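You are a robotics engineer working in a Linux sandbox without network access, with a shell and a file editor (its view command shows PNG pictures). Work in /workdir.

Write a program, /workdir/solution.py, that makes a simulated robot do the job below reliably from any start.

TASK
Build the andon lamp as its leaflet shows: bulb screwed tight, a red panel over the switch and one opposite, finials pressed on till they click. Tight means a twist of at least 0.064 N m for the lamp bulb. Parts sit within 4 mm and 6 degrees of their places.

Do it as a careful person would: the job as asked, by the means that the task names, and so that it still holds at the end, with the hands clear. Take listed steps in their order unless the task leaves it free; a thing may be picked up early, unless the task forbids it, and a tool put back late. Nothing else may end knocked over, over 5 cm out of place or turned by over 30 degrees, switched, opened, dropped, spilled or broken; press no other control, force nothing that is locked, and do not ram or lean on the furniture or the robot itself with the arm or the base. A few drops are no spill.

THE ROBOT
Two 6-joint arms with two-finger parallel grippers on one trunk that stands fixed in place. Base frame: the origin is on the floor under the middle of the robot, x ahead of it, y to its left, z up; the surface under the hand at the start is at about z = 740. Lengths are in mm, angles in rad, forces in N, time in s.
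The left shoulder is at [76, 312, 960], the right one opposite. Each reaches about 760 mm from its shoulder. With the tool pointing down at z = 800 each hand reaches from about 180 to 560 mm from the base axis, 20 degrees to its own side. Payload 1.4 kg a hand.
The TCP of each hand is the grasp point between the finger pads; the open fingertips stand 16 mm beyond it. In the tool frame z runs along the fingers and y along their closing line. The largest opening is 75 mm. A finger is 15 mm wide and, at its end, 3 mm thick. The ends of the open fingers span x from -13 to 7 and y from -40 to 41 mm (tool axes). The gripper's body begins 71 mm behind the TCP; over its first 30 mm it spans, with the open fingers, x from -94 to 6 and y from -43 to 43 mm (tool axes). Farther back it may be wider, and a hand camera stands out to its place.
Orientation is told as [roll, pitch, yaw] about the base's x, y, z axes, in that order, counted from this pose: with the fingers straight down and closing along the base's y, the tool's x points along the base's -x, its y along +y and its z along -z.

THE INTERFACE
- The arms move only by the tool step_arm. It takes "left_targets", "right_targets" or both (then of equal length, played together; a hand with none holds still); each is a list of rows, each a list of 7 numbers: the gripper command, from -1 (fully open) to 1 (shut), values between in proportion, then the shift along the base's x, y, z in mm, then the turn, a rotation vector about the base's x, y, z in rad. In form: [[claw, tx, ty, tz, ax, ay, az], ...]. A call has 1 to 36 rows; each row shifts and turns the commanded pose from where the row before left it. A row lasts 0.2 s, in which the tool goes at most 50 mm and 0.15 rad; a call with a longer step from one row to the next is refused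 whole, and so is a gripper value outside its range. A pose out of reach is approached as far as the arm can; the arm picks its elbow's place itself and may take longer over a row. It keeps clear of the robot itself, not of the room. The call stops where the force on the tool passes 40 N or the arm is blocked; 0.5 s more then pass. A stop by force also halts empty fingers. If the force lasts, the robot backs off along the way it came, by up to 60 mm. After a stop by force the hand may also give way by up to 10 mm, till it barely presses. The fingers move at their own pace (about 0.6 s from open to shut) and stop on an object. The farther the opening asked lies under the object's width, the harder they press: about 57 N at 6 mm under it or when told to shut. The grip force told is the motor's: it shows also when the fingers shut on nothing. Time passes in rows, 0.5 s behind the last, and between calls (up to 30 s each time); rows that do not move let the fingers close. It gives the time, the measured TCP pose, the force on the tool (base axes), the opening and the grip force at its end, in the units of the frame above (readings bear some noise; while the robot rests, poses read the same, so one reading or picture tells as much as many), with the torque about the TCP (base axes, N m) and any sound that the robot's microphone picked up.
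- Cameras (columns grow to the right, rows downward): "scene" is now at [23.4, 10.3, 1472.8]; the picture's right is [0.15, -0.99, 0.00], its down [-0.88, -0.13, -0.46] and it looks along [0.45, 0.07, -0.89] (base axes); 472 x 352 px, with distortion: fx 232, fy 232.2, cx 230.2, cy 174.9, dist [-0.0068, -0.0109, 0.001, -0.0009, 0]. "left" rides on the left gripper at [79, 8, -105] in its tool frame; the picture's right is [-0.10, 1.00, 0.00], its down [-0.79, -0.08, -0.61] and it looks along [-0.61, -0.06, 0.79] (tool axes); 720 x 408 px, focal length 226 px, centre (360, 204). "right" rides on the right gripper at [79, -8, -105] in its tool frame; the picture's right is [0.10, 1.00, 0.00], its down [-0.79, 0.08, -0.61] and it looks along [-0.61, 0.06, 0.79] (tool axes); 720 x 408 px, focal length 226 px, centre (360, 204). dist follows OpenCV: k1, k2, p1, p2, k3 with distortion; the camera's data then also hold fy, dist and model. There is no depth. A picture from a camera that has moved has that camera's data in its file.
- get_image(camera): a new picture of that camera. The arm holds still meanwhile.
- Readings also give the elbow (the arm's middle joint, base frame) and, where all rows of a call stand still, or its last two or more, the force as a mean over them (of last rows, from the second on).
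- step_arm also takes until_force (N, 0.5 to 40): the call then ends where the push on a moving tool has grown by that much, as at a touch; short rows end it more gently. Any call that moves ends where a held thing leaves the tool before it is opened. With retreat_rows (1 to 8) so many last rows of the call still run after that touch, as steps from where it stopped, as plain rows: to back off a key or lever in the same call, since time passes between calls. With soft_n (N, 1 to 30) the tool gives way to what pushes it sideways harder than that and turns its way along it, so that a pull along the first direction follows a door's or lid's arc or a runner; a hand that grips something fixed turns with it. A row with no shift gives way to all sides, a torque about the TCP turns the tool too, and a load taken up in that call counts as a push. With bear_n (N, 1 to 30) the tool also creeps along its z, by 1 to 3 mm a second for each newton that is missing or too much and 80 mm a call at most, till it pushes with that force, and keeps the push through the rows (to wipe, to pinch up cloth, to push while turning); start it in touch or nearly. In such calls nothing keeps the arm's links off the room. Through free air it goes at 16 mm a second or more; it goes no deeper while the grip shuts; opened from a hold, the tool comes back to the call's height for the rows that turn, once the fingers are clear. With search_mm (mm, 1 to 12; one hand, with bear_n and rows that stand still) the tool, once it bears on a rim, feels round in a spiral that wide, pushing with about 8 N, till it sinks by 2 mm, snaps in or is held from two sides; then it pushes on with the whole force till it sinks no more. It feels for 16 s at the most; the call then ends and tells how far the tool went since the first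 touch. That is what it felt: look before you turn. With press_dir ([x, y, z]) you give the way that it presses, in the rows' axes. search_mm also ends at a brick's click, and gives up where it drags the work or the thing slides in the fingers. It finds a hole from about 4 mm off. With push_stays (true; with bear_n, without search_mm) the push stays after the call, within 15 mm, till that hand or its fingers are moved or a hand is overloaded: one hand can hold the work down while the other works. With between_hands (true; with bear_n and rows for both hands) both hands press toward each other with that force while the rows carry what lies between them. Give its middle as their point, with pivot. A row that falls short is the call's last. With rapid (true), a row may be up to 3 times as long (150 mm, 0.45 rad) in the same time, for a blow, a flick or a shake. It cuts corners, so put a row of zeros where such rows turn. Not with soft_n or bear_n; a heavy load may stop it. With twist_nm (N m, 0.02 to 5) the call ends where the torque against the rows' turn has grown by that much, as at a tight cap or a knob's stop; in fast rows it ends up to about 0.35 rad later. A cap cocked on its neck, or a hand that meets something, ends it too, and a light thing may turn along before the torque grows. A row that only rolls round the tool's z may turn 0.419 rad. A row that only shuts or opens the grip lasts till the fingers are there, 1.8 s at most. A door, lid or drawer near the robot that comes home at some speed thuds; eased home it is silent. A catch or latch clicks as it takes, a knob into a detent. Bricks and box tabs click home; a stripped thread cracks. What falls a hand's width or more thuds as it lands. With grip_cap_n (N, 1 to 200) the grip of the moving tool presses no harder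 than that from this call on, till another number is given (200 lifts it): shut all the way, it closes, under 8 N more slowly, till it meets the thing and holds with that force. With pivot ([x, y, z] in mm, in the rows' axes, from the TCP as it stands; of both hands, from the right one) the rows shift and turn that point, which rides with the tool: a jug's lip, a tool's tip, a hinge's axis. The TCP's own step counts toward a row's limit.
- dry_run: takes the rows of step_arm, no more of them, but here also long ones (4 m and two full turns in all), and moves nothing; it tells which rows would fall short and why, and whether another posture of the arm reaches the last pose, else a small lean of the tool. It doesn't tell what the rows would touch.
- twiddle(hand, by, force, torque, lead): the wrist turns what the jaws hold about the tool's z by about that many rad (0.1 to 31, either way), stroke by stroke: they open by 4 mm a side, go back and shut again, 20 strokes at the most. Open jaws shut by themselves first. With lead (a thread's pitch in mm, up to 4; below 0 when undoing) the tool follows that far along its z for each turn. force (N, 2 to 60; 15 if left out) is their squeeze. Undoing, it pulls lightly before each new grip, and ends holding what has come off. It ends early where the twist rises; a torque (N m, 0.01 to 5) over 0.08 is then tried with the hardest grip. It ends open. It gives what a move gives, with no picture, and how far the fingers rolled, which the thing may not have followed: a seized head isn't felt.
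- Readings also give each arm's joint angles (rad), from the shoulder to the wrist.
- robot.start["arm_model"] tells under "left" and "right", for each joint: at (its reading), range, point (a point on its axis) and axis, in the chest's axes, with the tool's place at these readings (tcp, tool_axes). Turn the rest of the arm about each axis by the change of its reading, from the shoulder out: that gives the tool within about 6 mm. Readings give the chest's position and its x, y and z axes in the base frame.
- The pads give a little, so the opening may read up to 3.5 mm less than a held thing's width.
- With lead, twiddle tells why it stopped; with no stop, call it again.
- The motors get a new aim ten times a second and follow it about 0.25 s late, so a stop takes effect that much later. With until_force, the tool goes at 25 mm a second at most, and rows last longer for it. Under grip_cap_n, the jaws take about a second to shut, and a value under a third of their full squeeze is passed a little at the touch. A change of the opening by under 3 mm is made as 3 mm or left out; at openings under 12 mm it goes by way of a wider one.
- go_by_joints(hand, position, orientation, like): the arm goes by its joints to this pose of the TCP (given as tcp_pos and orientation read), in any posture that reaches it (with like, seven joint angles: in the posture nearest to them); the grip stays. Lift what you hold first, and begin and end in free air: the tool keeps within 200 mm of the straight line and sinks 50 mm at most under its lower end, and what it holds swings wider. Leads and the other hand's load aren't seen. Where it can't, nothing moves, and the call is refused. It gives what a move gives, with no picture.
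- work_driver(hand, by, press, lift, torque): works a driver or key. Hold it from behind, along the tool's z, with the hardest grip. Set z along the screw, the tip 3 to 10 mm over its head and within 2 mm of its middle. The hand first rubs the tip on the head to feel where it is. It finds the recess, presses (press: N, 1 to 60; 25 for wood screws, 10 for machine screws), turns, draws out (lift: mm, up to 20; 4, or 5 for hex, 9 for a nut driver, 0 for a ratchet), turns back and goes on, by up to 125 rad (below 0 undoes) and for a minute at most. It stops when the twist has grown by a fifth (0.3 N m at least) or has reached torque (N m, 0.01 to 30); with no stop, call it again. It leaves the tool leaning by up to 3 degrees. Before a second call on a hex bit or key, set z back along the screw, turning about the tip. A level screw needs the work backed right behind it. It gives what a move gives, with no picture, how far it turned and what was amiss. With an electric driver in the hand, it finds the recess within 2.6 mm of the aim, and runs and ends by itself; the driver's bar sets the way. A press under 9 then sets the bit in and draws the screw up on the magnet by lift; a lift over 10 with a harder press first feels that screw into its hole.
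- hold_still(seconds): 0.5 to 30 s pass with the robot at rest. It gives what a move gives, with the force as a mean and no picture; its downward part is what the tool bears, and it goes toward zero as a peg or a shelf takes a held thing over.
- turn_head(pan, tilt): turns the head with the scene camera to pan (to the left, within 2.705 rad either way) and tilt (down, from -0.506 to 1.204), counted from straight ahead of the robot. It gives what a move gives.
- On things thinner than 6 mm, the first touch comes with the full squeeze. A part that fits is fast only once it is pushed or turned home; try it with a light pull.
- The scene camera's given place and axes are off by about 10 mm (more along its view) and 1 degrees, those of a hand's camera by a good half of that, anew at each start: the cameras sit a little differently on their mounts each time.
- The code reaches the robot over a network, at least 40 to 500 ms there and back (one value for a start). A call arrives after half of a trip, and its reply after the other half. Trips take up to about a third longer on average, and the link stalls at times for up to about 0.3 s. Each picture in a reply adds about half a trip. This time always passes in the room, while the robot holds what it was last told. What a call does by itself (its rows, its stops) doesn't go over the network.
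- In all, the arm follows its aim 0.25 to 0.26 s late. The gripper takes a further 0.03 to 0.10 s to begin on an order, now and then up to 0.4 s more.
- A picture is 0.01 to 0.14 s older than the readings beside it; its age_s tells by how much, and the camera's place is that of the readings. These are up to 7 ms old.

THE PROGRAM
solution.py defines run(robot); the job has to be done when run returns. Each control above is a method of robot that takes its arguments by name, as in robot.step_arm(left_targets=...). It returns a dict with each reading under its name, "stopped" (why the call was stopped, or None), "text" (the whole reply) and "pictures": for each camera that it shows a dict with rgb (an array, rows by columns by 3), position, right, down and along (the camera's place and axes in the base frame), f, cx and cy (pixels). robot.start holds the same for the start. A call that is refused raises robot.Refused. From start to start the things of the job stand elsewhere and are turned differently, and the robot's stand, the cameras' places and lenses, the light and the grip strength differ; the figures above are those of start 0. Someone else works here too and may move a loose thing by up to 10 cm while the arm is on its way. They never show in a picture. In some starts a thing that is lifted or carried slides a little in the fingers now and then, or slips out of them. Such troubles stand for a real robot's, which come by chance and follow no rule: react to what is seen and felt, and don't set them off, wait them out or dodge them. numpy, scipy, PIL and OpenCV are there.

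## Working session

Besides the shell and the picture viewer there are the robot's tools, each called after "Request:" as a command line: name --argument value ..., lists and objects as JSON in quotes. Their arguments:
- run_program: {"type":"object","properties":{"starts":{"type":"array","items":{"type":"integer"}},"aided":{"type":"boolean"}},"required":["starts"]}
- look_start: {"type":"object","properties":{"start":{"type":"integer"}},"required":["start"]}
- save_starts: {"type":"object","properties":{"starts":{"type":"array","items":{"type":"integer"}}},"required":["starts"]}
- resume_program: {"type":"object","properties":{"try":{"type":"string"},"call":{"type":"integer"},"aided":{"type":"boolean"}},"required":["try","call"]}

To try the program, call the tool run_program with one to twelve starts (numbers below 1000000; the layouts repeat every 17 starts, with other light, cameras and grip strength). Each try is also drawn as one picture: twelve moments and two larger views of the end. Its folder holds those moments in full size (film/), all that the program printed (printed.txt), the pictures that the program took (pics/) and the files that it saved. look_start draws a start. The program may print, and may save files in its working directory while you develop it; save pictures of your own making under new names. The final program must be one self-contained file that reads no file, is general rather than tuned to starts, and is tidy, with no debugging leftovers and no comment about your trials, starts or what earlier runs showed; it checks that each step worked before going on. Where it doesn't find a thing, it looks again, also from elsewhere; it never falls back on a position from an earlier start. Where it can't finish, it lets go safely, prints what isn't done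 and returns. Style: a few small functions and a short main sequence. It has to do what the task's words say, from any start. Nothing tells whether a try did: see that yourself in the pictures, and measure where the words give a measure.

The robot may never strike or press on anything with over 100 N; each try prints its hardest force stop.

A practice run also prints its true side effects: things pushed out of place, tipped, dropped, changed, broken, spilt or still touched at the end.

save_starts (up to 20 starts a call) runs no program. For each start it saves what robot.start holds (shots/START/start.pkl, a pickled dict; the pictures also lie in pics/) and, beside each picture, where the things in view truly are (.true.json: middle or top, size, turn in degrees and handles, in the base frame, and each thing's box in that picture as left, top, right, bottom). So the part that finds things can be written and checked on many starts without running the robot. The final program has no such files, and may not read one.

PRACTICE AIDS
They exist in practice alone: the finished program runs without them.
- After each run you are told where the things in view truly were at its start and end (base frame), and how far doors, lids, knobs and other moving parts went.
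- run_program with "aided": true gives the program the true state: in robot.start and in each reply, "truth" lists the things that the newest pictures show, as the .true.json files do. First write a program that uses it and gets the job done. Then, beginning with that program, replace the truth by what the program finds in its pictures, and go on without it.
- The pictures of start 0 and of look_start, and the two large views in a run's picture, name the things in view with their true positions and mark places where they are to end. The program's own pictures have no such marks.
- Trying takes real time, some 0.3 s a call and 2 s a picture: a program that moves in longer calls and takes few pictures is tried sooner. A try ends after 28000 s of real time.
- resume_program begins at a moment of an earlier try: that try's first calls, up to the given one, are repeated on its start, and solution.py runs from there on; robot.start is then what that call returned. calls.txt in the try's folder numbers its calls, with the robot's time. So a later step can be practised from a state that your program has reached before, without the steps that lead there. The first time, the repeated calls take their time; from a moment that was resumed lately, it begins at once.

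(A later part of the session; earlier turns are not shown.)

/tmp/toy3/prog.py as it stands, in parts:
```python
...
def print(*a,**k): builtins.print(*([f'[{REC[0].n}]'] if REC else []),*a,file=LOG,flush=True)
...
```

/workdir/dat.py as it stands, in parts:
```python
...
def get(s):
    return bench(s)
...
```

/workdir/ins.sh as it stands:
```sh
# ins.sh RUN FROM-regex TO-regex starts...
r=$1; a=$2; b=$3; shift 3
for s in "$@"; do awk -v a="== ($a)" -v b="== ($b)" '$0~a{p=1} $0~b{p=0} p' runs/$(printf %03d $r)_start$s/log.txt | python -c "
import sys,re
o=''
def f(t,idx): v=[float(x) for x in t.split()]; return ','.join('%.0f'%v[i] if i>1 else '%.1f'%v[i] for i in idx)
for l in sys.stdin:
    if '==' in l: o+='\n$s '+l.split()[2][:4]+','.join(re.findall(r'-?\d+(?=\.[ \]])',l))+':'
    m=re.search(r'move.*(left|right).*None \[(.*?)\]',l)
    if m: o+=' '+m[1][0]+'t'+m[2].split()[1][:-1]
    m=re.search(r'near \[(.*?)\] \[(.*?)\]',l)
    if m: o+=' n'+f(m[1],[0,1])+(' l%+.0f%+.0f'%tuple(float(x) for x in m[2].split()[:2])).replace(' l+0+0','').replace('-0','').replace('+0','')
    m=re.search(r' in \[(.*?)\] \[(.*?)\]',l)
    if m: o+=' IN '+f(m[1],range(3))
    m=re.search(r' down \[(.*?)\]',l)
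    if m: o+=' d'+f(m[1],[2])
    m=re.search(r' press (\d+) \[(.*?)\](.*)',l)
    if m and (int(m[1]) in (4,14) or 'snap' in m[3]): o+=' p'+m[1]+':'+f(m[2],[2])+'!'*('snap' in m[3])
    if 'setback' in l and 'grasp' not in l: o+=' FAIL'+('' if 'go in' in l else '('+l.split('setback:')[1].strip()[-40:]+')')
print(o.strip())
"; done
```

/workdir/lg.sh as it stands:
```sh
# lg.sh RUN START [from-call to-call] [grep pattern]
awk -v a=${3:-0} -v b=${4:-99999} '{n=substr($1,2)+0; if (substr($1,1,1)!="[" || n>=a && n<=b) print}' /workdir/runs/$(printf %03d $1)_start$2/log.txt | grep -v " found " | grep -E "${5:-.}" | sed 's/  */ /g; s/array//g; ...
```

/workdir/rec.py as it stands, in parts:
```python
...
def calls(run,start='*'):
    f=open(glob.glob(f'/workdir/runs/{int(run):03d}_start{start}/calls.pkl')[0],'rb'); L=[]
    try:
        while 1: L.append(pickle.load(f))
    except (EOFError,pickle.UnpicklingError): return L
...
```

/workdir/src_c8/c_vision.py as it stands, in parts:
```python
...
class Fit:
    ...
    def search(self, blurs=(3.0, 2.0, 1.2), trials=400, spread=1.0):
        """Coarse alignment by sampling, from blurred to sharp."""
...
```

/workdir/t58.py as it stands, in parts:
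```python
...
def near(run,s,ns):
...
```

```bash
cd /workdir && cat > t62.py <<'E'
import re,sys,glob,numpy as np
np.set_printoptions(precision=1,suppress=True)
want=sys.argv[2]
for f in sorted(glob.glob(f'runs/{int(sys.argv[1]):03d}_start*/log.txt')):
    kind=''
    for l in open(f):
        m=re.search(r'move (.*?) (left|right) (\S+).*None \[(.*?)\]',l)
        if m: kind=m[1]; arm=m[2][0]; tl=m[4].split()[1]
        if want not in kind: continue
        m=re.search(r'\[(\d+)\]\s+over .*\(array\(\[(.*?)\]\), (.*?), (.*?)\)',l)
        if m: v=np.array([float(x) for x in m[2].split(',')]); tt=m[4]
        m=re.search(r'near \[(.*?)\] \[(.*?)\]',l)
        if m: near=np.array(m[1].split(),float); lead=np.array(m[2].split(),float)
        m=re.search(r'\[(\d+)\]\s+in \[(.*?)\] \[(.*?)\]',l)
        if m:
            g=np.array(m[2].split(),float); ok=g[2]<-3.5
            print(f.split('/')[1][9:],m[1],arm,tl,'OK ' if ok else 'BAD','err(lead)',(v[:2]*lead[:2]).round(1),'z%.1f'%v[2],'near',(near[:2]*lead[:2]).round(1),'z%.1f'%near[2],'in',(g[:2]*lead[:2]).round(1),'z%.1f'%g[2],'rot',g[3:].round(),'F',m[3].split()[-1])
E
python t62.py 23 post | sed 's/  */ /g'
```

```text
68 237 r 45. OK err(lead) [-0.8 0.1] z0.5 near [ 0.7 -0.2] z6.3 in [-0. -0.3] z-13.9 rot [ 3. 5. -5.] F -1.1
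68 254 r 30. OK err(lead) [-0.1 0.9] z0.5 near [ 0.7 -0. ] z-0.1 in [-0.3 -0.4] z-15.2 rot [-2. 9. -5.] F 0.5
68 270 r 30. OK err(lead) [-1. 0.2] z-0.1 near [0.5 0.4] z-1.0 in [1.2 1.4] z-12.5 rot [-6. 19. -4.] F -0.1
68 286 r 15. OK err(lead) [1.2 0.3] z-0.5 near [ 0.7 -0.1] z-0.7 in [-0.6 0.3] z-11.6 rot [-4. 8. -0.] F -0.5
70 344 r 50. OK err(lead) [-0.2 0.1] z-0.4 near [-0.4 0.8] z-1.6 in [ 0.2 -0.1] z-13.6 rot [ 4. 13. -4.] F -1.1
70 361 r 30. OK err(lead) [ 0.6 -0.3] z-0.0 near [0.1 0.1] z-2.9 in [-0.5 -0.6] z-13.7 rot [-3. 18. 3.] F -0.5
70 376 r 30. OK err(lead) [0.2 0.5] z-0.1 near [-0.5 -0.2] z-2.5 in [-0.5 -0.6] z-12.9 rot [-7. 2. -1.] F -0.6
70 391 r 20. OK err(lead) [0.2 0. ] z-1.0 near [ 0.9 -0.9] z1.0 in [0.1 0. ] z-11.2 rot [-4. 6. -4.] F -0.3
71 242 r 45. BAD err(lead) [-0.2 -0.4] z-0.7 near [ 0.9 -0.5] z-3.0 in [ 1.9 -0. ] z-0.0 rot [-7. -2. -1.] F 4.5
71 248 r 49. OK err(lead) [-0.2 -0.4] z-0.7 near [0.4 1.1] z-0.3 in [3.7 0.8] z-8.6 rot [-4. 18. 5.] F 0.3
71 256 r 49. OK err(lead) [ 0.2 -0.6] z-0.6 near [-0.1 -1. ] z1.3 in [ 2.6 -0.2] z-12.9 rot [-2. 19. 5.] F 1.2
71 273 r 30. BAD err(lead) [-0.2 -0.5] z0.2 near [0.3 0.8] z0.2 in [6.6 6.2] z-0.2 rot [-22. 23. 2.] F 4.7
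71 280 r 30. OK err(lead) [-0.4 -0.7] z0.2 near [ 0. -0.3] z0.3 in [1.2 0.3] z-8.8 rot [ 3. 11. -2.] F 0.6
71 295 r 30. OK err(lead) [-0.3 -0.3] z0.1 near [-0. 0.4] z1.5 in [1.2 0.1] z-9.6 rot [-8. 11. -1.] F -1.1
71 310 r 20. OK err(lead) [ 0.2 -0.1] z-0.2 near [0.9 0.5] z-1.0 in [ 0.2 -0.1] z-10.7 rot [-2. 9. -2.] F -0.8
72 247 l 30. OK err(lead) [0.4 0. ] z-0.1 near [-0.2 -0.3] z-0.5 in [-0.5 -0. ] z-9.8 rot [ 4. 13. 1.] F 0.4
72 266 r 40. BAD err(lead) [-0.5 0.1] z0.5 near [-0.5 0.5] z-4.1 in [6.1 4.5] z-0.7 rot [-18. 20. 8.] F 1.5
72 274 r 40. BAD err(lead) [-1.3 -0.5] z0.0 near [0.2 0.5] z-1.9 in [7. 5.6] z-1.2 rot [-23. 22. 8.] F 3.9
72 281 r 40. OK err(lead) [ 0.9 -0.1] z-0.4 near [-0.1 2.2] z-4.0 in [-1.2 -1.1] z-15.4 rot [-3. 18. 0.] F -0.7
72 299 r 40. BAD err(lead) [-0.2 1. ] z1.0 near [-0.6 0.9] z5.2 in [ 6.7 -0. ] z-1.4 rot [-1. 15. 6.] F 3.1
72 306 r 40. OK err(lead) [-0.4 -2.5] z0.2 near [-0.3 -0.1] z-2.2 in [0.1 1.9] z-10.7 rot [-5. 2. 3.] F 0.4
72 324 r 25. BAD err(lead) [0.1 1.3] z-0.4 near [1.2 2.1] z-4.2 in [3.7 3.6] z-0.5 rot [ 23. -17. 5.] F 1.5
72 330 r 25. OK err(lead) [-0.7 -1.1] z0.0 near [0.1 0.7] z1.4 in [-0.6 1.4] z-10.6 rot [-10. -0. 3.] F 0.2
73 561 r 25. BAD err(lead) [ 0.2 -0.5] z0.5 near [ 0.3 -0.7] z-0.5 in [6.2 5.7] z-0.8 rot [-11. 17. -1.] F 1.9
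73 568 r 25. OK err(lead) [-0. -1.] z0.2 near [-0.1 0.3] z-4.6 in [-1.1 -0.2] z-11.3 rot [ 2. 11. -0.] F 0.1
73 584 r 20. BAD err(lead) [ 0.9 -1.2] z1.2 near [-0.4 -0.2] z-1.9 in [ 5.9 -0.2] z-1.2 rot [ -4. -28. -3.] F 3.8
73 590 r 21. BAD err(lead) [-0. -0.5] z1.2 near [-0.5 0.2] z1.1 in [ 2.6 -2.5] z-1.8 rot [-14. 6. -1.] F 4.1
73 596 r 21. BAD err(lead) [-0.9 -0.9] z1.3 near [ 0.3 -0.6] z0.5 in [ 3.1 -0.2] z-1.7 rot [-8. 10. 3.] F 4.1
73 603 r 21. BAD err(lead) [0.1 1. ] z1.9 near [-1.5 0. ] z3.1 in [4. 1.9] z-2.2 rot [-2. 7. 2.] F 4.
73 610 r 21. BAD err(lead) [ 0.5 -0.7] z1.4 near [ 2.4 -1. ] z-0.3 in [ 3.6 -0. ] z-2.4 rot [ -0. -20. -5.] F 1.6
73 616 r 21. BAD err(lead) [-0.9 0.9] z1.9 near [0.3 0.2] z-2.7 in [1.4 2.8] z-1.9 rot [-9. 8. -2.] F 5.1
73 622 r 21. BAD err(lead) [-1. 0.6] z2.0 near [ 0.2 -0.7] z0.8 in [4.6 3.6] z-2.1 rot [-12. 16. -4.] F 2.8
73 628 r 21. OK err(lead) [-0.3 -0.1] z2.0 near [ 1.1 -0.3] z-1.0 in [0. 0.7] z-8.8 rot [-6. -1. 1.] F -0.6
73 645 r 50. OK err(lead) [0.4 0.3] z-0.7 near [0.6 0.8] z0.2 in [-0.9 -0. ] z-9.1 rot [ 5. 11. -2.] F -0.6
73 664 r 50. OK err(lead) [0.8 0.9] z-1.5 near [0.4 0.3] z-1.6 in [-0.1 -0.5] z-9.4 rot [-27. -9. 3.] F 0.2
74 251 r 45. OK err(lead) [0.2 0.3] z0.6 near [-1.4 1. ] z-1.8 in [-0.5 -0.2] z-10.3 rot [ 3. 12. 3.] F -0.7
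74 268 r 25. BAD err(lead) [0. 0.2] z-0.1 near [0.6 0.6] z1.5 in [2.4 1.8] z0.1 rot [ 4. 1. -1.] F 4.2
74 275 r 25. OK err(lead) [-0.2 -0.4] z0.1 near [1.1 0.2] z0.6 in [-0.8 -0.8] z-11.5 rot [-2. 12. -6.] F 0.6
74 291 r 25. OK err(lead) [0. 1.] z0.2 near [-0.9 -0.6] z0.3 in [ 0.6 -0.4] z-13.8 rot [-11. 5. 6.] F 0.
74 306 r 15. OK err(lead) [1.1 0.5] z-0.7 near [ 0.7 -0.4] z-0.6 in [-0.6 0.2] z-10.5 rot [-5. 8. -4.] F 0.9
75 285 r 30. OK err(lead) [0.3 0.7] z0.4 near [-1.1 -0.3] z-1.3 in [ 0.9 -0.4] z-8.2 rot [ 0. 8. -4.] F -0.1
75 301 r 20. OK err(lead) [-0.5 -0.7] z-0.1 near [-0. 0.4] z-1.8 in [ 0.8 -0.1] z-10.9 rot [ 0. 10. -7.] F -0.7
75 316 r 20. OK err(lead) [-1.1 -0.1] z-0.1 near [-0.3 0. ] z-0.5 in [0.2 0.4] z-11.8 rot [-2. 12. -3.] F -0.2
75 331 r 55. OK err(lead) [-0.5 0.6] z-1.6 near [0.4 0.6] z0.8 in [0.3 0.8] z-9.9 rot [-34. -3. -4.] F -0.6
76 314 l 40. BAD err(lead) [ 1.6 -0.2] z-5.9 near [-1. -0.2] z0.6 in [-3.9 0.4] z4.8 rot [ -2. -21. 1.] F 4.9
76 320 l 45. BAD err(lead) [-1.4 0.9] z-6.1 near [ 0.1 -0.6] z1.3 in [ 2.9 -1.1] z5.0 rot [ -7. -20. 1.] F 4.3
76 327 l 45. BAD err(lead) [ 1.4 -0.5] z-7.1 near [-0.9 0.4] z1.2 in [-4. -1.2] z5.3 rot [ 6. -25. 6.] F 6.3
76 334 l 45. BAD err(lead) [-2.1 0.1] z-6.3 near [ 0.7 -0.6] z1.3 in [ 3. -0.] z5.2 rot [ -6. -19. 1.] F 4.4
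76 340 l 45. BAD err(lead) [-2.4 -0.2] z-5.8 near [ 0.8 -0.7] z1.2 in [ 3.5 -0.6] z5.1 rot [ -6. -16. -0.] F 6.
76 346 l 45. BAD err(lead) [-2. 1.1] z-5.4 near [ 0.2 -1. ] z1.0 in [2.6 0.5] z4.6 rot [ -3. -18. 1.] F 5.7
76 352 l 46. BAD err(lead) [ 2.3 -0.6] z-6.0 near [-0.7 0.5] z0.9 in [-4.1 -0.7] z5.1 rot [ 3. -26. 6.] F 4.3
76 358 l 45. BAD err(lead) [ 2.9 -0.4] z-6.3 near [-1.3 -0.5] z1.1 in [-2.7 1.5] z5.0 rot [ -1. -21. 1.] F 3.7
76 365 l 45. BAD err(lead) [-2.4 0.7] z-5.2 near [ 1.6 -0.5] z0.7 in [ 0.2 -3.4] z4.9 rot [-9. -7. -5.] F 6.7
76 371 l 45. BAD err(lead) [-3.7 -0.6] z-6.0 near [0.8 0.9] z0.9 in [ 2.8 -0.2] z4.8 rot [ 6. -20. -1.] F 5.7
76 380 l 45. BAD err(lead) [-0.8 0.3] z-9.5 near [ 1.7 -0.7] z3.5 in [ 4.8 -2.8] z7.2 rot [-14. -31. -2.] F 5.7
76 386 l 54. BAD err(lead) [-0.8 0.2] z-7.0 near [ 0.3 -0.4] z2.1 in [ 4.3 -2.2] z6.0 rot [-14. -29. 1.] F 7.6
76 392 l 55. BAD err(lead) [ 2. -1.1] z-7.8 near [-0.6 -0.1] z2.6 in [-5.4 -1.1] z6.3 rot [ 1. -34. 4.] F 5.5
76 399 l 55. BAD err(lead) [1.6 0.6] z-8.9 near [-1.8 -0.4] z3.4 in [-4.9 -3.5] z7.4 rot [-12. -27. -4.] F 7.1
76 406 l 55. BAD err(lead) [-2. -1.] z-7.9 near [ 1.6 -0.5] z1.7 in [ 4.9 -2.3] z6.0 rot [ 6. -25. 8.] F 8.6
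76 420 l 55. BAD err(lead) [ 6.1 -0.5] z-5.7 near [-0.3 0.3] z0.2 in [-2.6 -0.2] z4.1 rot [ -4. -26. 1.] F 4.6
77 267 l 55. OK err(lead) [-0.4 0.4] z0.1 near [ 0.8 -0.1] z-0.7 in [ 0.7 -0.2] z-8.2 rot [-2. 10. -1.] F -0.4
77 284 r 35. OK err(lead) [-1. -0.] z-0.1 near [ 1.7 -0.6] z-1.3 in [ 0.2 -0.1] z-12.3 rot [-9. 12. 1.] F -0.4
77 300 r 35. OK err(lead) [-0.1 -0.2] z-0.7 near [ 1. -0.3] z-0.6 in [-0.1 -0.4] z-13.4 rot [-15. -0. 5.] F -1.
77 318 r 20. BAD err(lead) [ 0.7 -0.1] z-7.2 near [0.4 1.2] z2.2 in [-2.9 -2.9] z6.6 rot [15. -1. 9.] F 8.9
77 324 r 20. BAD err(lead) [-1.2 0.5] z-7.4 near [-0.5 0.1] z2.4 in [-3. -1.7] z6.6 rot [ -5. -21. 0.] F 7.4
77 330 r 21. BAD err(lead) [-1.5 0.2] z-7.2 near [-0.2 -0.7] z2.0 in [-2.3 -2. ] z6.5 rot [ -4. -20. -5.] F 3.8
77 336 r 20. BAD err(lead) [-1.1 -0.2] z-7.5 near [-0.1 0.4] z1.5 in [ 0.1 -1.8] z6.0 rot [ 14. -15. 5.] F 9.1
77 342 r 21. BAD err(lead) [-0.9 -0.6] z-6.9 near [-0.4 0.3] z1.3 in [0. 0.7] z5.8 rot [10. -8. 3.] F 5.3
77 349 r 21. OK err(lead) [ 1.1 -0.2] z-7.5 near [ 0.8 -0. ] z2.6 in [-1.3 -0.4] z-12.9 rot [-8. 11. -4.] F -0.2
77 358 r 20. OK err(lead) [-0.8 -0.1] z-7.2 near [1.8 2.6] z1.0 in [-0.2 -0.9] z-12.4 rot [ 2. 8. -3.] F 2.4
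77 369 r 20. BAD err(lead) [0.2 0.6] z-6.6 near [1.9 1.5] z-6.4 in [-0.5 0.1] z0.1 rot [ 5. -7. -10.] F -0.6
77 377 r 20. OK err(lead) [-0.1 0. ] z-7.0 near [0.8 0.4] z1.7 in [ 1.4 -0.6] z-11.8 rot [-8. 2. -7.] F -2.
77 385 r 20. OK err(lead) [-0.4 0.4] z-6.8 near [0.5 0.8] z2.4 in [1.8 1. ] z-12.1 rot [-4. 1. -7.] F 1.3
77 393 r 20. BAD err(lead) [-0.6 0.2] z-7.2 near [-0.9 0.4] z1.5 in [-0.7 -2.1] z6.2 rot [16. 0. 2.] F 5.3
77 400 r 20. BAD err(lead) [1.1 0.1] z-6.2 near [-0.6 -0.1] z1.3 in [-1.5 -1.5] z5.8 rot [ 1. -16. 9.] F 9.9
77 406 r 20. OK err(lead) [-1.2 0.7] z-6.8 near [-0.3 0.9] z2.0 in [1.3 1.5] z-12.6 rot [-5. -0. -3.] F 3.1
77 415 r 20. BAD err(lead) [1.7 0.5] z-6.6 near [-1.1 0.4] z2.0 in [-2.9 -2.2] z6.3 rot [ 0. -28. -3.] F 5.8
77 422 r 20. BAD err(lead) [ 1.6 -0.5] z-7.1 near [-1.1 -0. ] z2.6 in [-4.1 -0.4] z5.8 rot [ 2. -26. 2.] F 7.3
77 429 r 20. OK err(lead) [0.4 0. ] z-6.6 near [-0.4 -0.7] z1.1 in [-1.4 -0.1] z-13.2 rot [-5. -0. -3.] F -0.2
77 438 r 20. BAD err(lead) [0.2 0. ] z-6.5 near [-2.2 -3.2] z1.0 in [-0. -1.1] z5.1 rot [ 10. -12. 5.] F 6.
77 444 r 20. OK err(lead) [-1.2 0.1] z-5.7 near [0.3 0.8] z1.7 in [1.7 0.9] z-12.4 rot [-3. -4. -5.] F -0.4
77 453 r 20. OK err(lead) [-1.1 0.1] z-5.9 near [0. 1.1] z1.3 in [2.5 1.1] z-11.0 rot [ 2. 0. -2.] F 1.9
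77 463 r 20. OK err(lead) [ 0.8 -0.4] z-6.4 near [ 1.4 -1.3] z0.5 in [-2.5 0.3] z-10.4 rot [-4. -4. -5.] F 1.6
78 276 l 40. OK err(lead) [ 0.6 -0. ] z0.8 near [0.4 0.3] z-2.7 in [ 0.8 -0.4] z-8.8 rot [-1. 6. 7.] F 0.4
78 298 r 45. OK err(lead) [ 0.6 -0.9] z-0.3 near [ 1.4 -0.8] z5.8 in [-1.9 -1. ] z-19.0 rot [ 3. 16. 2.] F -3.2
78 313 r 45. OK err(lead) [ 0.2 -0.1] z1.5 near [ 0. -0.9] z-1.6 in [0.2 0.3] z-13.5 rot [-7. -2. 11.] F -1.6
78 328 r 30. OK err(lead) [0.3 0.3] z-2.3 near [-0.6 -1. ] z-2.7 in [-1. -0.6] z-15.7 rot [-4. 14. -4.] F -1.3
79 237 r 45. OK err(lead) [0.1 0.2] z1.0 near [1. 0.8] z-1.0 in [-0. -0.6] z-10.6 rot [ 3. 8. -2.] F -0.5
79 254 r 30. OK err(lead) [-0.7 -0.1] z-0.2 near [0.3 1.1] z-2.0 in [ 0.8 -0.2] z-9.6 rot [ 2. 8. -3.] F 0.4
79 272 r 30. BAD err(lead) [-0.3 0.1] z-0.3 near [ 0.8 -0.4] z-1.0 in [5.3 5.6] z0.4 rot [-17. 16. 4.] F 3.5
79 279 r 30. OK err(lead) [-0.5 0.3] z-0.4 near [-0.2 0.3] z0.1 in [1.1 0.7] z-12.4 rot [-6. 10. -3.] F -0.5
79 294 r 20. OK err(lead) [-0.7 -0.4] z-0.2 near [0.3 0.7] z-0.3 in [0.5 0.7] z-10.1 rot [-7. 10. -3.] F 0.
```

```bash
cd /workdir && cat t57.py; timeout 500 python t57.py 23 2>&1 | cut -c1-250 | awk 'NR%6==1' | head -20; ./ins.sh 23 'lipped rail .-55' end 70 71 72 73 74 75 78 | cut -c1-260 | grep -v "^$"
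```

```text
from dbg import *
for d in sorted(glob.glob('runs/02[2-9]_*')):
    run,s=int(d[5:8]),int(d.split('start')[1]); C=rec.calls(run,s); L=[(n,[l for l in c[2]['text'].split('\n') if 'leant' in l or 'struck' in l or 'hit' in l]) for n,c in enumerate(C)]
    L=[(n,l[0][:70]) for n,l in L if l]
    if L: print(run,s,L[:4])
C=rec.calls(23,73); b,_=restore(23,73,1034,C); a=b.arms[1]
for n in (1052,1055):
    a.read(C[n][2]); F=a.frames(a.q); print(a.q)
    rail=[t for t in b.things if t.kind=='lipped rail' and t.pose[0,3]<0][0]
    P=np.concatenate([apply(t.pose,skin(t.shape,4)) for t in b.things if t.seated])
    for nm,T,sh in zip(('fore','wrist','tool','tool','tool','tool'),list(F)+[F[2]]*3,LIMBS+[BRACKET,MOTOR,HEEL,a.palm]):
        g=Obstacles([(sh,T)]).gaps(P); print(nm,g.min().round(1),P[g.argmin()],apply(inv(T),P[g.argmin()]))
    print('wrist origin',F[1][:3,3],'tool',F[2][:3,3],F[2][:3,2])
22 63 [(633, 'the right forearm leant on something, up to 8 N'), (636, 'the right forearm leant on something, up to 5 N'), (757, 'the right forearm leant on something, up to 23 N'), (758, 'the right forearm leant on something, up to 26 N')]
tool -3.8 [-60.54 -62.29 103.06] [ 68.46 -24.14 -96.85]
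fore 99.8 [-67.81 -76.95 182.5 ] [344.84 -39.57  18.67]
wrist origin [-120.61  -66.12  213.82] tool [-163.07  -12.53   57.11] [-0.44  0.43 -0.79]
70 lipp-55,0: lt15 n1.1,0.7 IN -0.7,-0.5,-16 d-0
70 fini55,55: lt30 n0.1,-0.7 IN 1.3,-1.9,-2 FAIL lt30 n0.8,0.6 IN -0.3,-0.1,-9 p4:-1 p12:-4!
70 fini55,-55: rt40 n-0.3,0.0 IN -1.0,-1.3,-8 p4:-1 p20:-8!
70 fini-55,55: lt25 n-0.8,-0.2 IN 0.5,-0.8,-8 d1 d0 p4:-1 p19:-4!
70 fini-55,-55: rt25 n0.8,0.6 IN -0.3,1.0,-9 p4:-1 p22:-5!
71 lipp-55,0: lt10 n-0.7,1.1 IN 0.2,-2.4,-9 d3 d2
71 fini55,55: lt20 n-0.4,0.3 IN -0.5,0.4,-9 p4:-0 p25:-8!
71 fini55,-55: rt35 n-0.5,1.0 IN 0.6,0.9,-8 p4:-2 p14:-5 p18:-8!
71 fini-55,55: lt25 n0.5,-0.0 IN 0.7,-1.3,-8 p4:-1 p19:-4!
71 fini-55,-55: rt20 n0.3,-0.2 IN -0.4,0.9,-8 p4:-1 p25:-8!
72 lipp-55,0: lt10 n-0.4,-0.7 IN 0.6,0.8,-15 d-0
72 fini55,55: lt20 n0.3,0.1 IN -0.1,-0.6,-8 p4:-1 p22:-6!
72 fini55,-55: lt30 FAIL(the finial is not where it was) lt25 n-2.2,0.2 IN 0.8,0.2,-9 p4:-1 p27:-9!
72 fini-55,55: rt45 n-0.9,-0.2 IN 0.6,-0.7,-8 d0 p4:-1 p13:-3!
72 fini-55,-55: rt25 n0.6,-1.0 IN 1.9,5.0,-1 FAIL rt25 n0.0,-2.2 IN -2.0,0.4,-6 d1 d0 d-0 p4:-0 p28:-9!
73 lipp-55,0: lt20 n-0.1,-0.0 IN -0.6,1.0,-19 d-0
73 fini55,55: rt35 n-1.6,0.1 IN 2.0,1.8,-0 FAIL rt35 FAIL(the lamp is not where it was) rt35 FAIL(the lamp is not where it was) rt35 n0.9,0.5 IN -0.7,-0.1,-8 p4:-1 FAIL(the finial does not snap on) p4:-1 p14:-4 p18:-5!
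73 fini55,-55: rt25 n1.4,0.1 IN -0.5,0.7,-8 p4:-1 p28:-10!
73 fini-55,55: rt15 n-1.0,0.1 IN -0.0,-0.1,-9 p4:-1 p25:-7!
73 fini-55,-55: FAIL(the finial has moved) FAIL(the finial has moved) FAIL(no free way for the arm) FAIL(no free way for the arm) FAIL(no free way for the arm) FAIL(no free way for the arm) FAIL(no free way for the arm) FAIL(no free way for the arm) FAIL(no fr
74 lipp-55,0: lt10 n0.5,-1.2 IN -1.1,0.3,-16 d0
74 fini55,55: lt25 n-1.7,-0.1 IN 0.7,-0.6,-9 p4:-1 p16:-5!
74 fini55,-55: rt30 n1.0,0.0 IN -0.5,-0.2,-8 p4:-1 p19:-7!
74 fini-55,55: lt15 n0.6,-0.0 IN -0.3,-0.9,-8 d1 d-0 p4:-1 p28:-7!
74 fini-55,-55: FAIL(no hand finds a way to do it) FAIL(no hand finds a way to do it) FAIL(no hand finds a way to do it) FAIL(no hand finds a way to do it) FAIL(no hand finds a way to do it) FAIL(no hand finds a way to do it) FAIL(no hand finds a way to do it)
75 lipp-55,0: lt25 n-0.8,0.6 IN -1.0,0.3,-19 d-1
75 fini55,55: rt30 n0.1,0.0 IN -0.3,-0.1,-9 p4:-1 FAIL(the finial does not snap on) p4:-1 p14:-4 p26:-13!
75 fini55,-55: rt30 n-0.5,-0.5 IN 0.4,0.8,-8 p4:-1 p29:-14!
75 fini-55,55: rt20 n-0.3,-0.3 IN 0.2,0.6,-9 p4:-1 p16:-4!
75 fini-55,-55: rt40 n0.2,-0.3 IN -0.4,1.2,-7 d1 d-1 p4:-1 p16:-4!
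78 lipp-55,0: lt20 n0.1,-0.1 IN -0.3,-0.5,-14 d0
78 fini55,55: lt15 n1.1,0.4 IN 0.3,0.4,-8 p4:-0 p28:-8!
78 fini55,-55: lt30 n0.6,-0.9 IN 2.1,1.0,-8 d4 d-1 p4:-1 p15:-4!
78 fini-55,55: rt45 n-1.6,1.0 IN 0.6,0.8,-8 d1 d-0 p4:-1 p19:-4!
78 fini-55,-55: lt50 n1.1,-0.8 IN 0.7,-0.6,-8 p4:-1 p31:-11!
```

```bash
cd /workdir && python - <<'E'
from dbg import *
import collections
for d in sorted(glob.glob('runs/023_*')):
    run,s=23,int(d.split('start')[1]); C=rec.calls(run,s); L=[(n,[l for l in c[2].get('text','').split('\n') if 'leant' in l or 'struck' in l]) for n,c in enumerate(C) if isinstance(c[2],dict)]
    L=[(n,l[0][:60]) for n,l in L if l]
    if L: print(run,s,len(L),L[:3])
E
W=200 ./lg.sh 23 73 | grep -n -B9 -A3 "does not snap" | cut -c1-200;  W=200 ./lg.sh 23 75 | grep -B9 -A3 "does not snap" | cut -c1-200
```

```text
23 70 1 [(220, 'the right forearm leant on something, up to 9 N')]
23 73 12 [(969, 'the right forearm leant on something, up to 7 N'), (971, 'the right forearm leant on something, up to 6 N'), (972, 'the right forearm leant on something, up to 5 N')]
426-[936] press 9 [-0.5 -1.4 -3 -7.1 -1.8 -3] [4.7 1.1 10.8] 16.7 
427-[937] press 11 [-0.6 -1.4 -3.7 -11.2 1.7 -4.6] [1 0 10.8] 16.7 
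428-[938] press 13 [-1.1 -1 -4.1 -8 -1.7 1.1] [4.6 1 13.2] 16.7 
429-[939] press 15 [-1.4 -1.4 -5.6 -9.1 0.4 -0.9] [-2.1 -2.4 12.6] 16.7 
430-[940] press 17 [-1.4 -1.7 -5.9 -11.1 0.3 -0.9] [2.4 0.5 17.1] 16.7 
431-[941] press 19 [-1.4 -1.7 -6.4 -13.2 1.7 -2.5] [1.9 1.5 18.8] 16.7 
432-[942] press 20 [-2.5 -1.1 -7.3 -15.3 1.5 -1.4] [-2.9 -2.4 16.5] 16.7 
433-[943] press 22 [-2.4 -2 -8.3 -16.3 1.5 -2.4] [-2.5 -0.5 20.4] 16.7 
434-[944] press 24 [-3.2 -2.1 -10.2 -18.3 4.5 0.4] [-0.8 -0.7 22.2] 16.7 
435:[948] setback: the finial does not snap on
436-[951] seen 0.7 0.42 112 [-0.8 1.7 0.3 1.3 -0.6 -5.3]
437-[953] at grasp [-0.5 0.8 -1.2 3.8 1.6 -0.3] [-6.2 2.4 -2.9] (([-275.7, -69.3, -195.7]), -128.0, 90)
438-[955] shut 15.0 15.6 54.6 [-1.7 -0.5 -1.4 -0.9 5.1 -0.8] [-1 0.6 0.4]
[555] press 9 [-0.4 -0.8 -2.7 -3.8 -3.2 0.1] [1.9 0.6 9.4] 14.7 
[556] press 11 [-0.6 -1.4 -3.1 -4.7 1.8 -1.3] [0.3 -0.1 9.1] 14.7 
[557] press 13 [-0.9 -1.2 -4 -4.5 2.7 2.3] [0.1 0.2 12.1] 14.7 
[558] press 15 [-0.9 -0.7 -4.6 -4.7 1.9 3.7] [1.8 -0.1 16.4] 14.7 
[559] press 17 [-2.5 -0.8 -5.4 -7.5 3.2 0.3] [-1 -0.8 13.6] 14.7 
[560] press 19 [-2.4 -0.8 -6.2 -3.8 5.7 1.6] [-3.5 -1.8 17.6] 14.7 
[561] press 20 [-1.4 -1.8 -6.7 -2.2 3.7 -1.6] [-4 -1.5 17.3] 14.7 
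[562] press 22 [-3.1 -1.4 -9 -5.9 10.1 -1.5] [-1.3 -1.3 20.4] 14.7 
[563] press 24 [-3.4 -1 -10 -5.8 6.1 0.6] [-0.4 -1 21.7] 14.7 
[567] setback: the finial does not snap on
[570] seen 0.63 0.63 133 [1.2 -0.8 0.4 -1.3 -0.6 -11.1]
[572] at grasp [0.2 -0.4 -3.1 4.9 3 -4.9] [1.4 -1.2 1.6] (([0.6, 0.4, 0.8]), -87.0, 0)
[574] shut 14.7 15.6 50.3 [0.1 -0.1 4.9 -5 -7.6 -0.2] [-1.2 0.1 -0.7]
```

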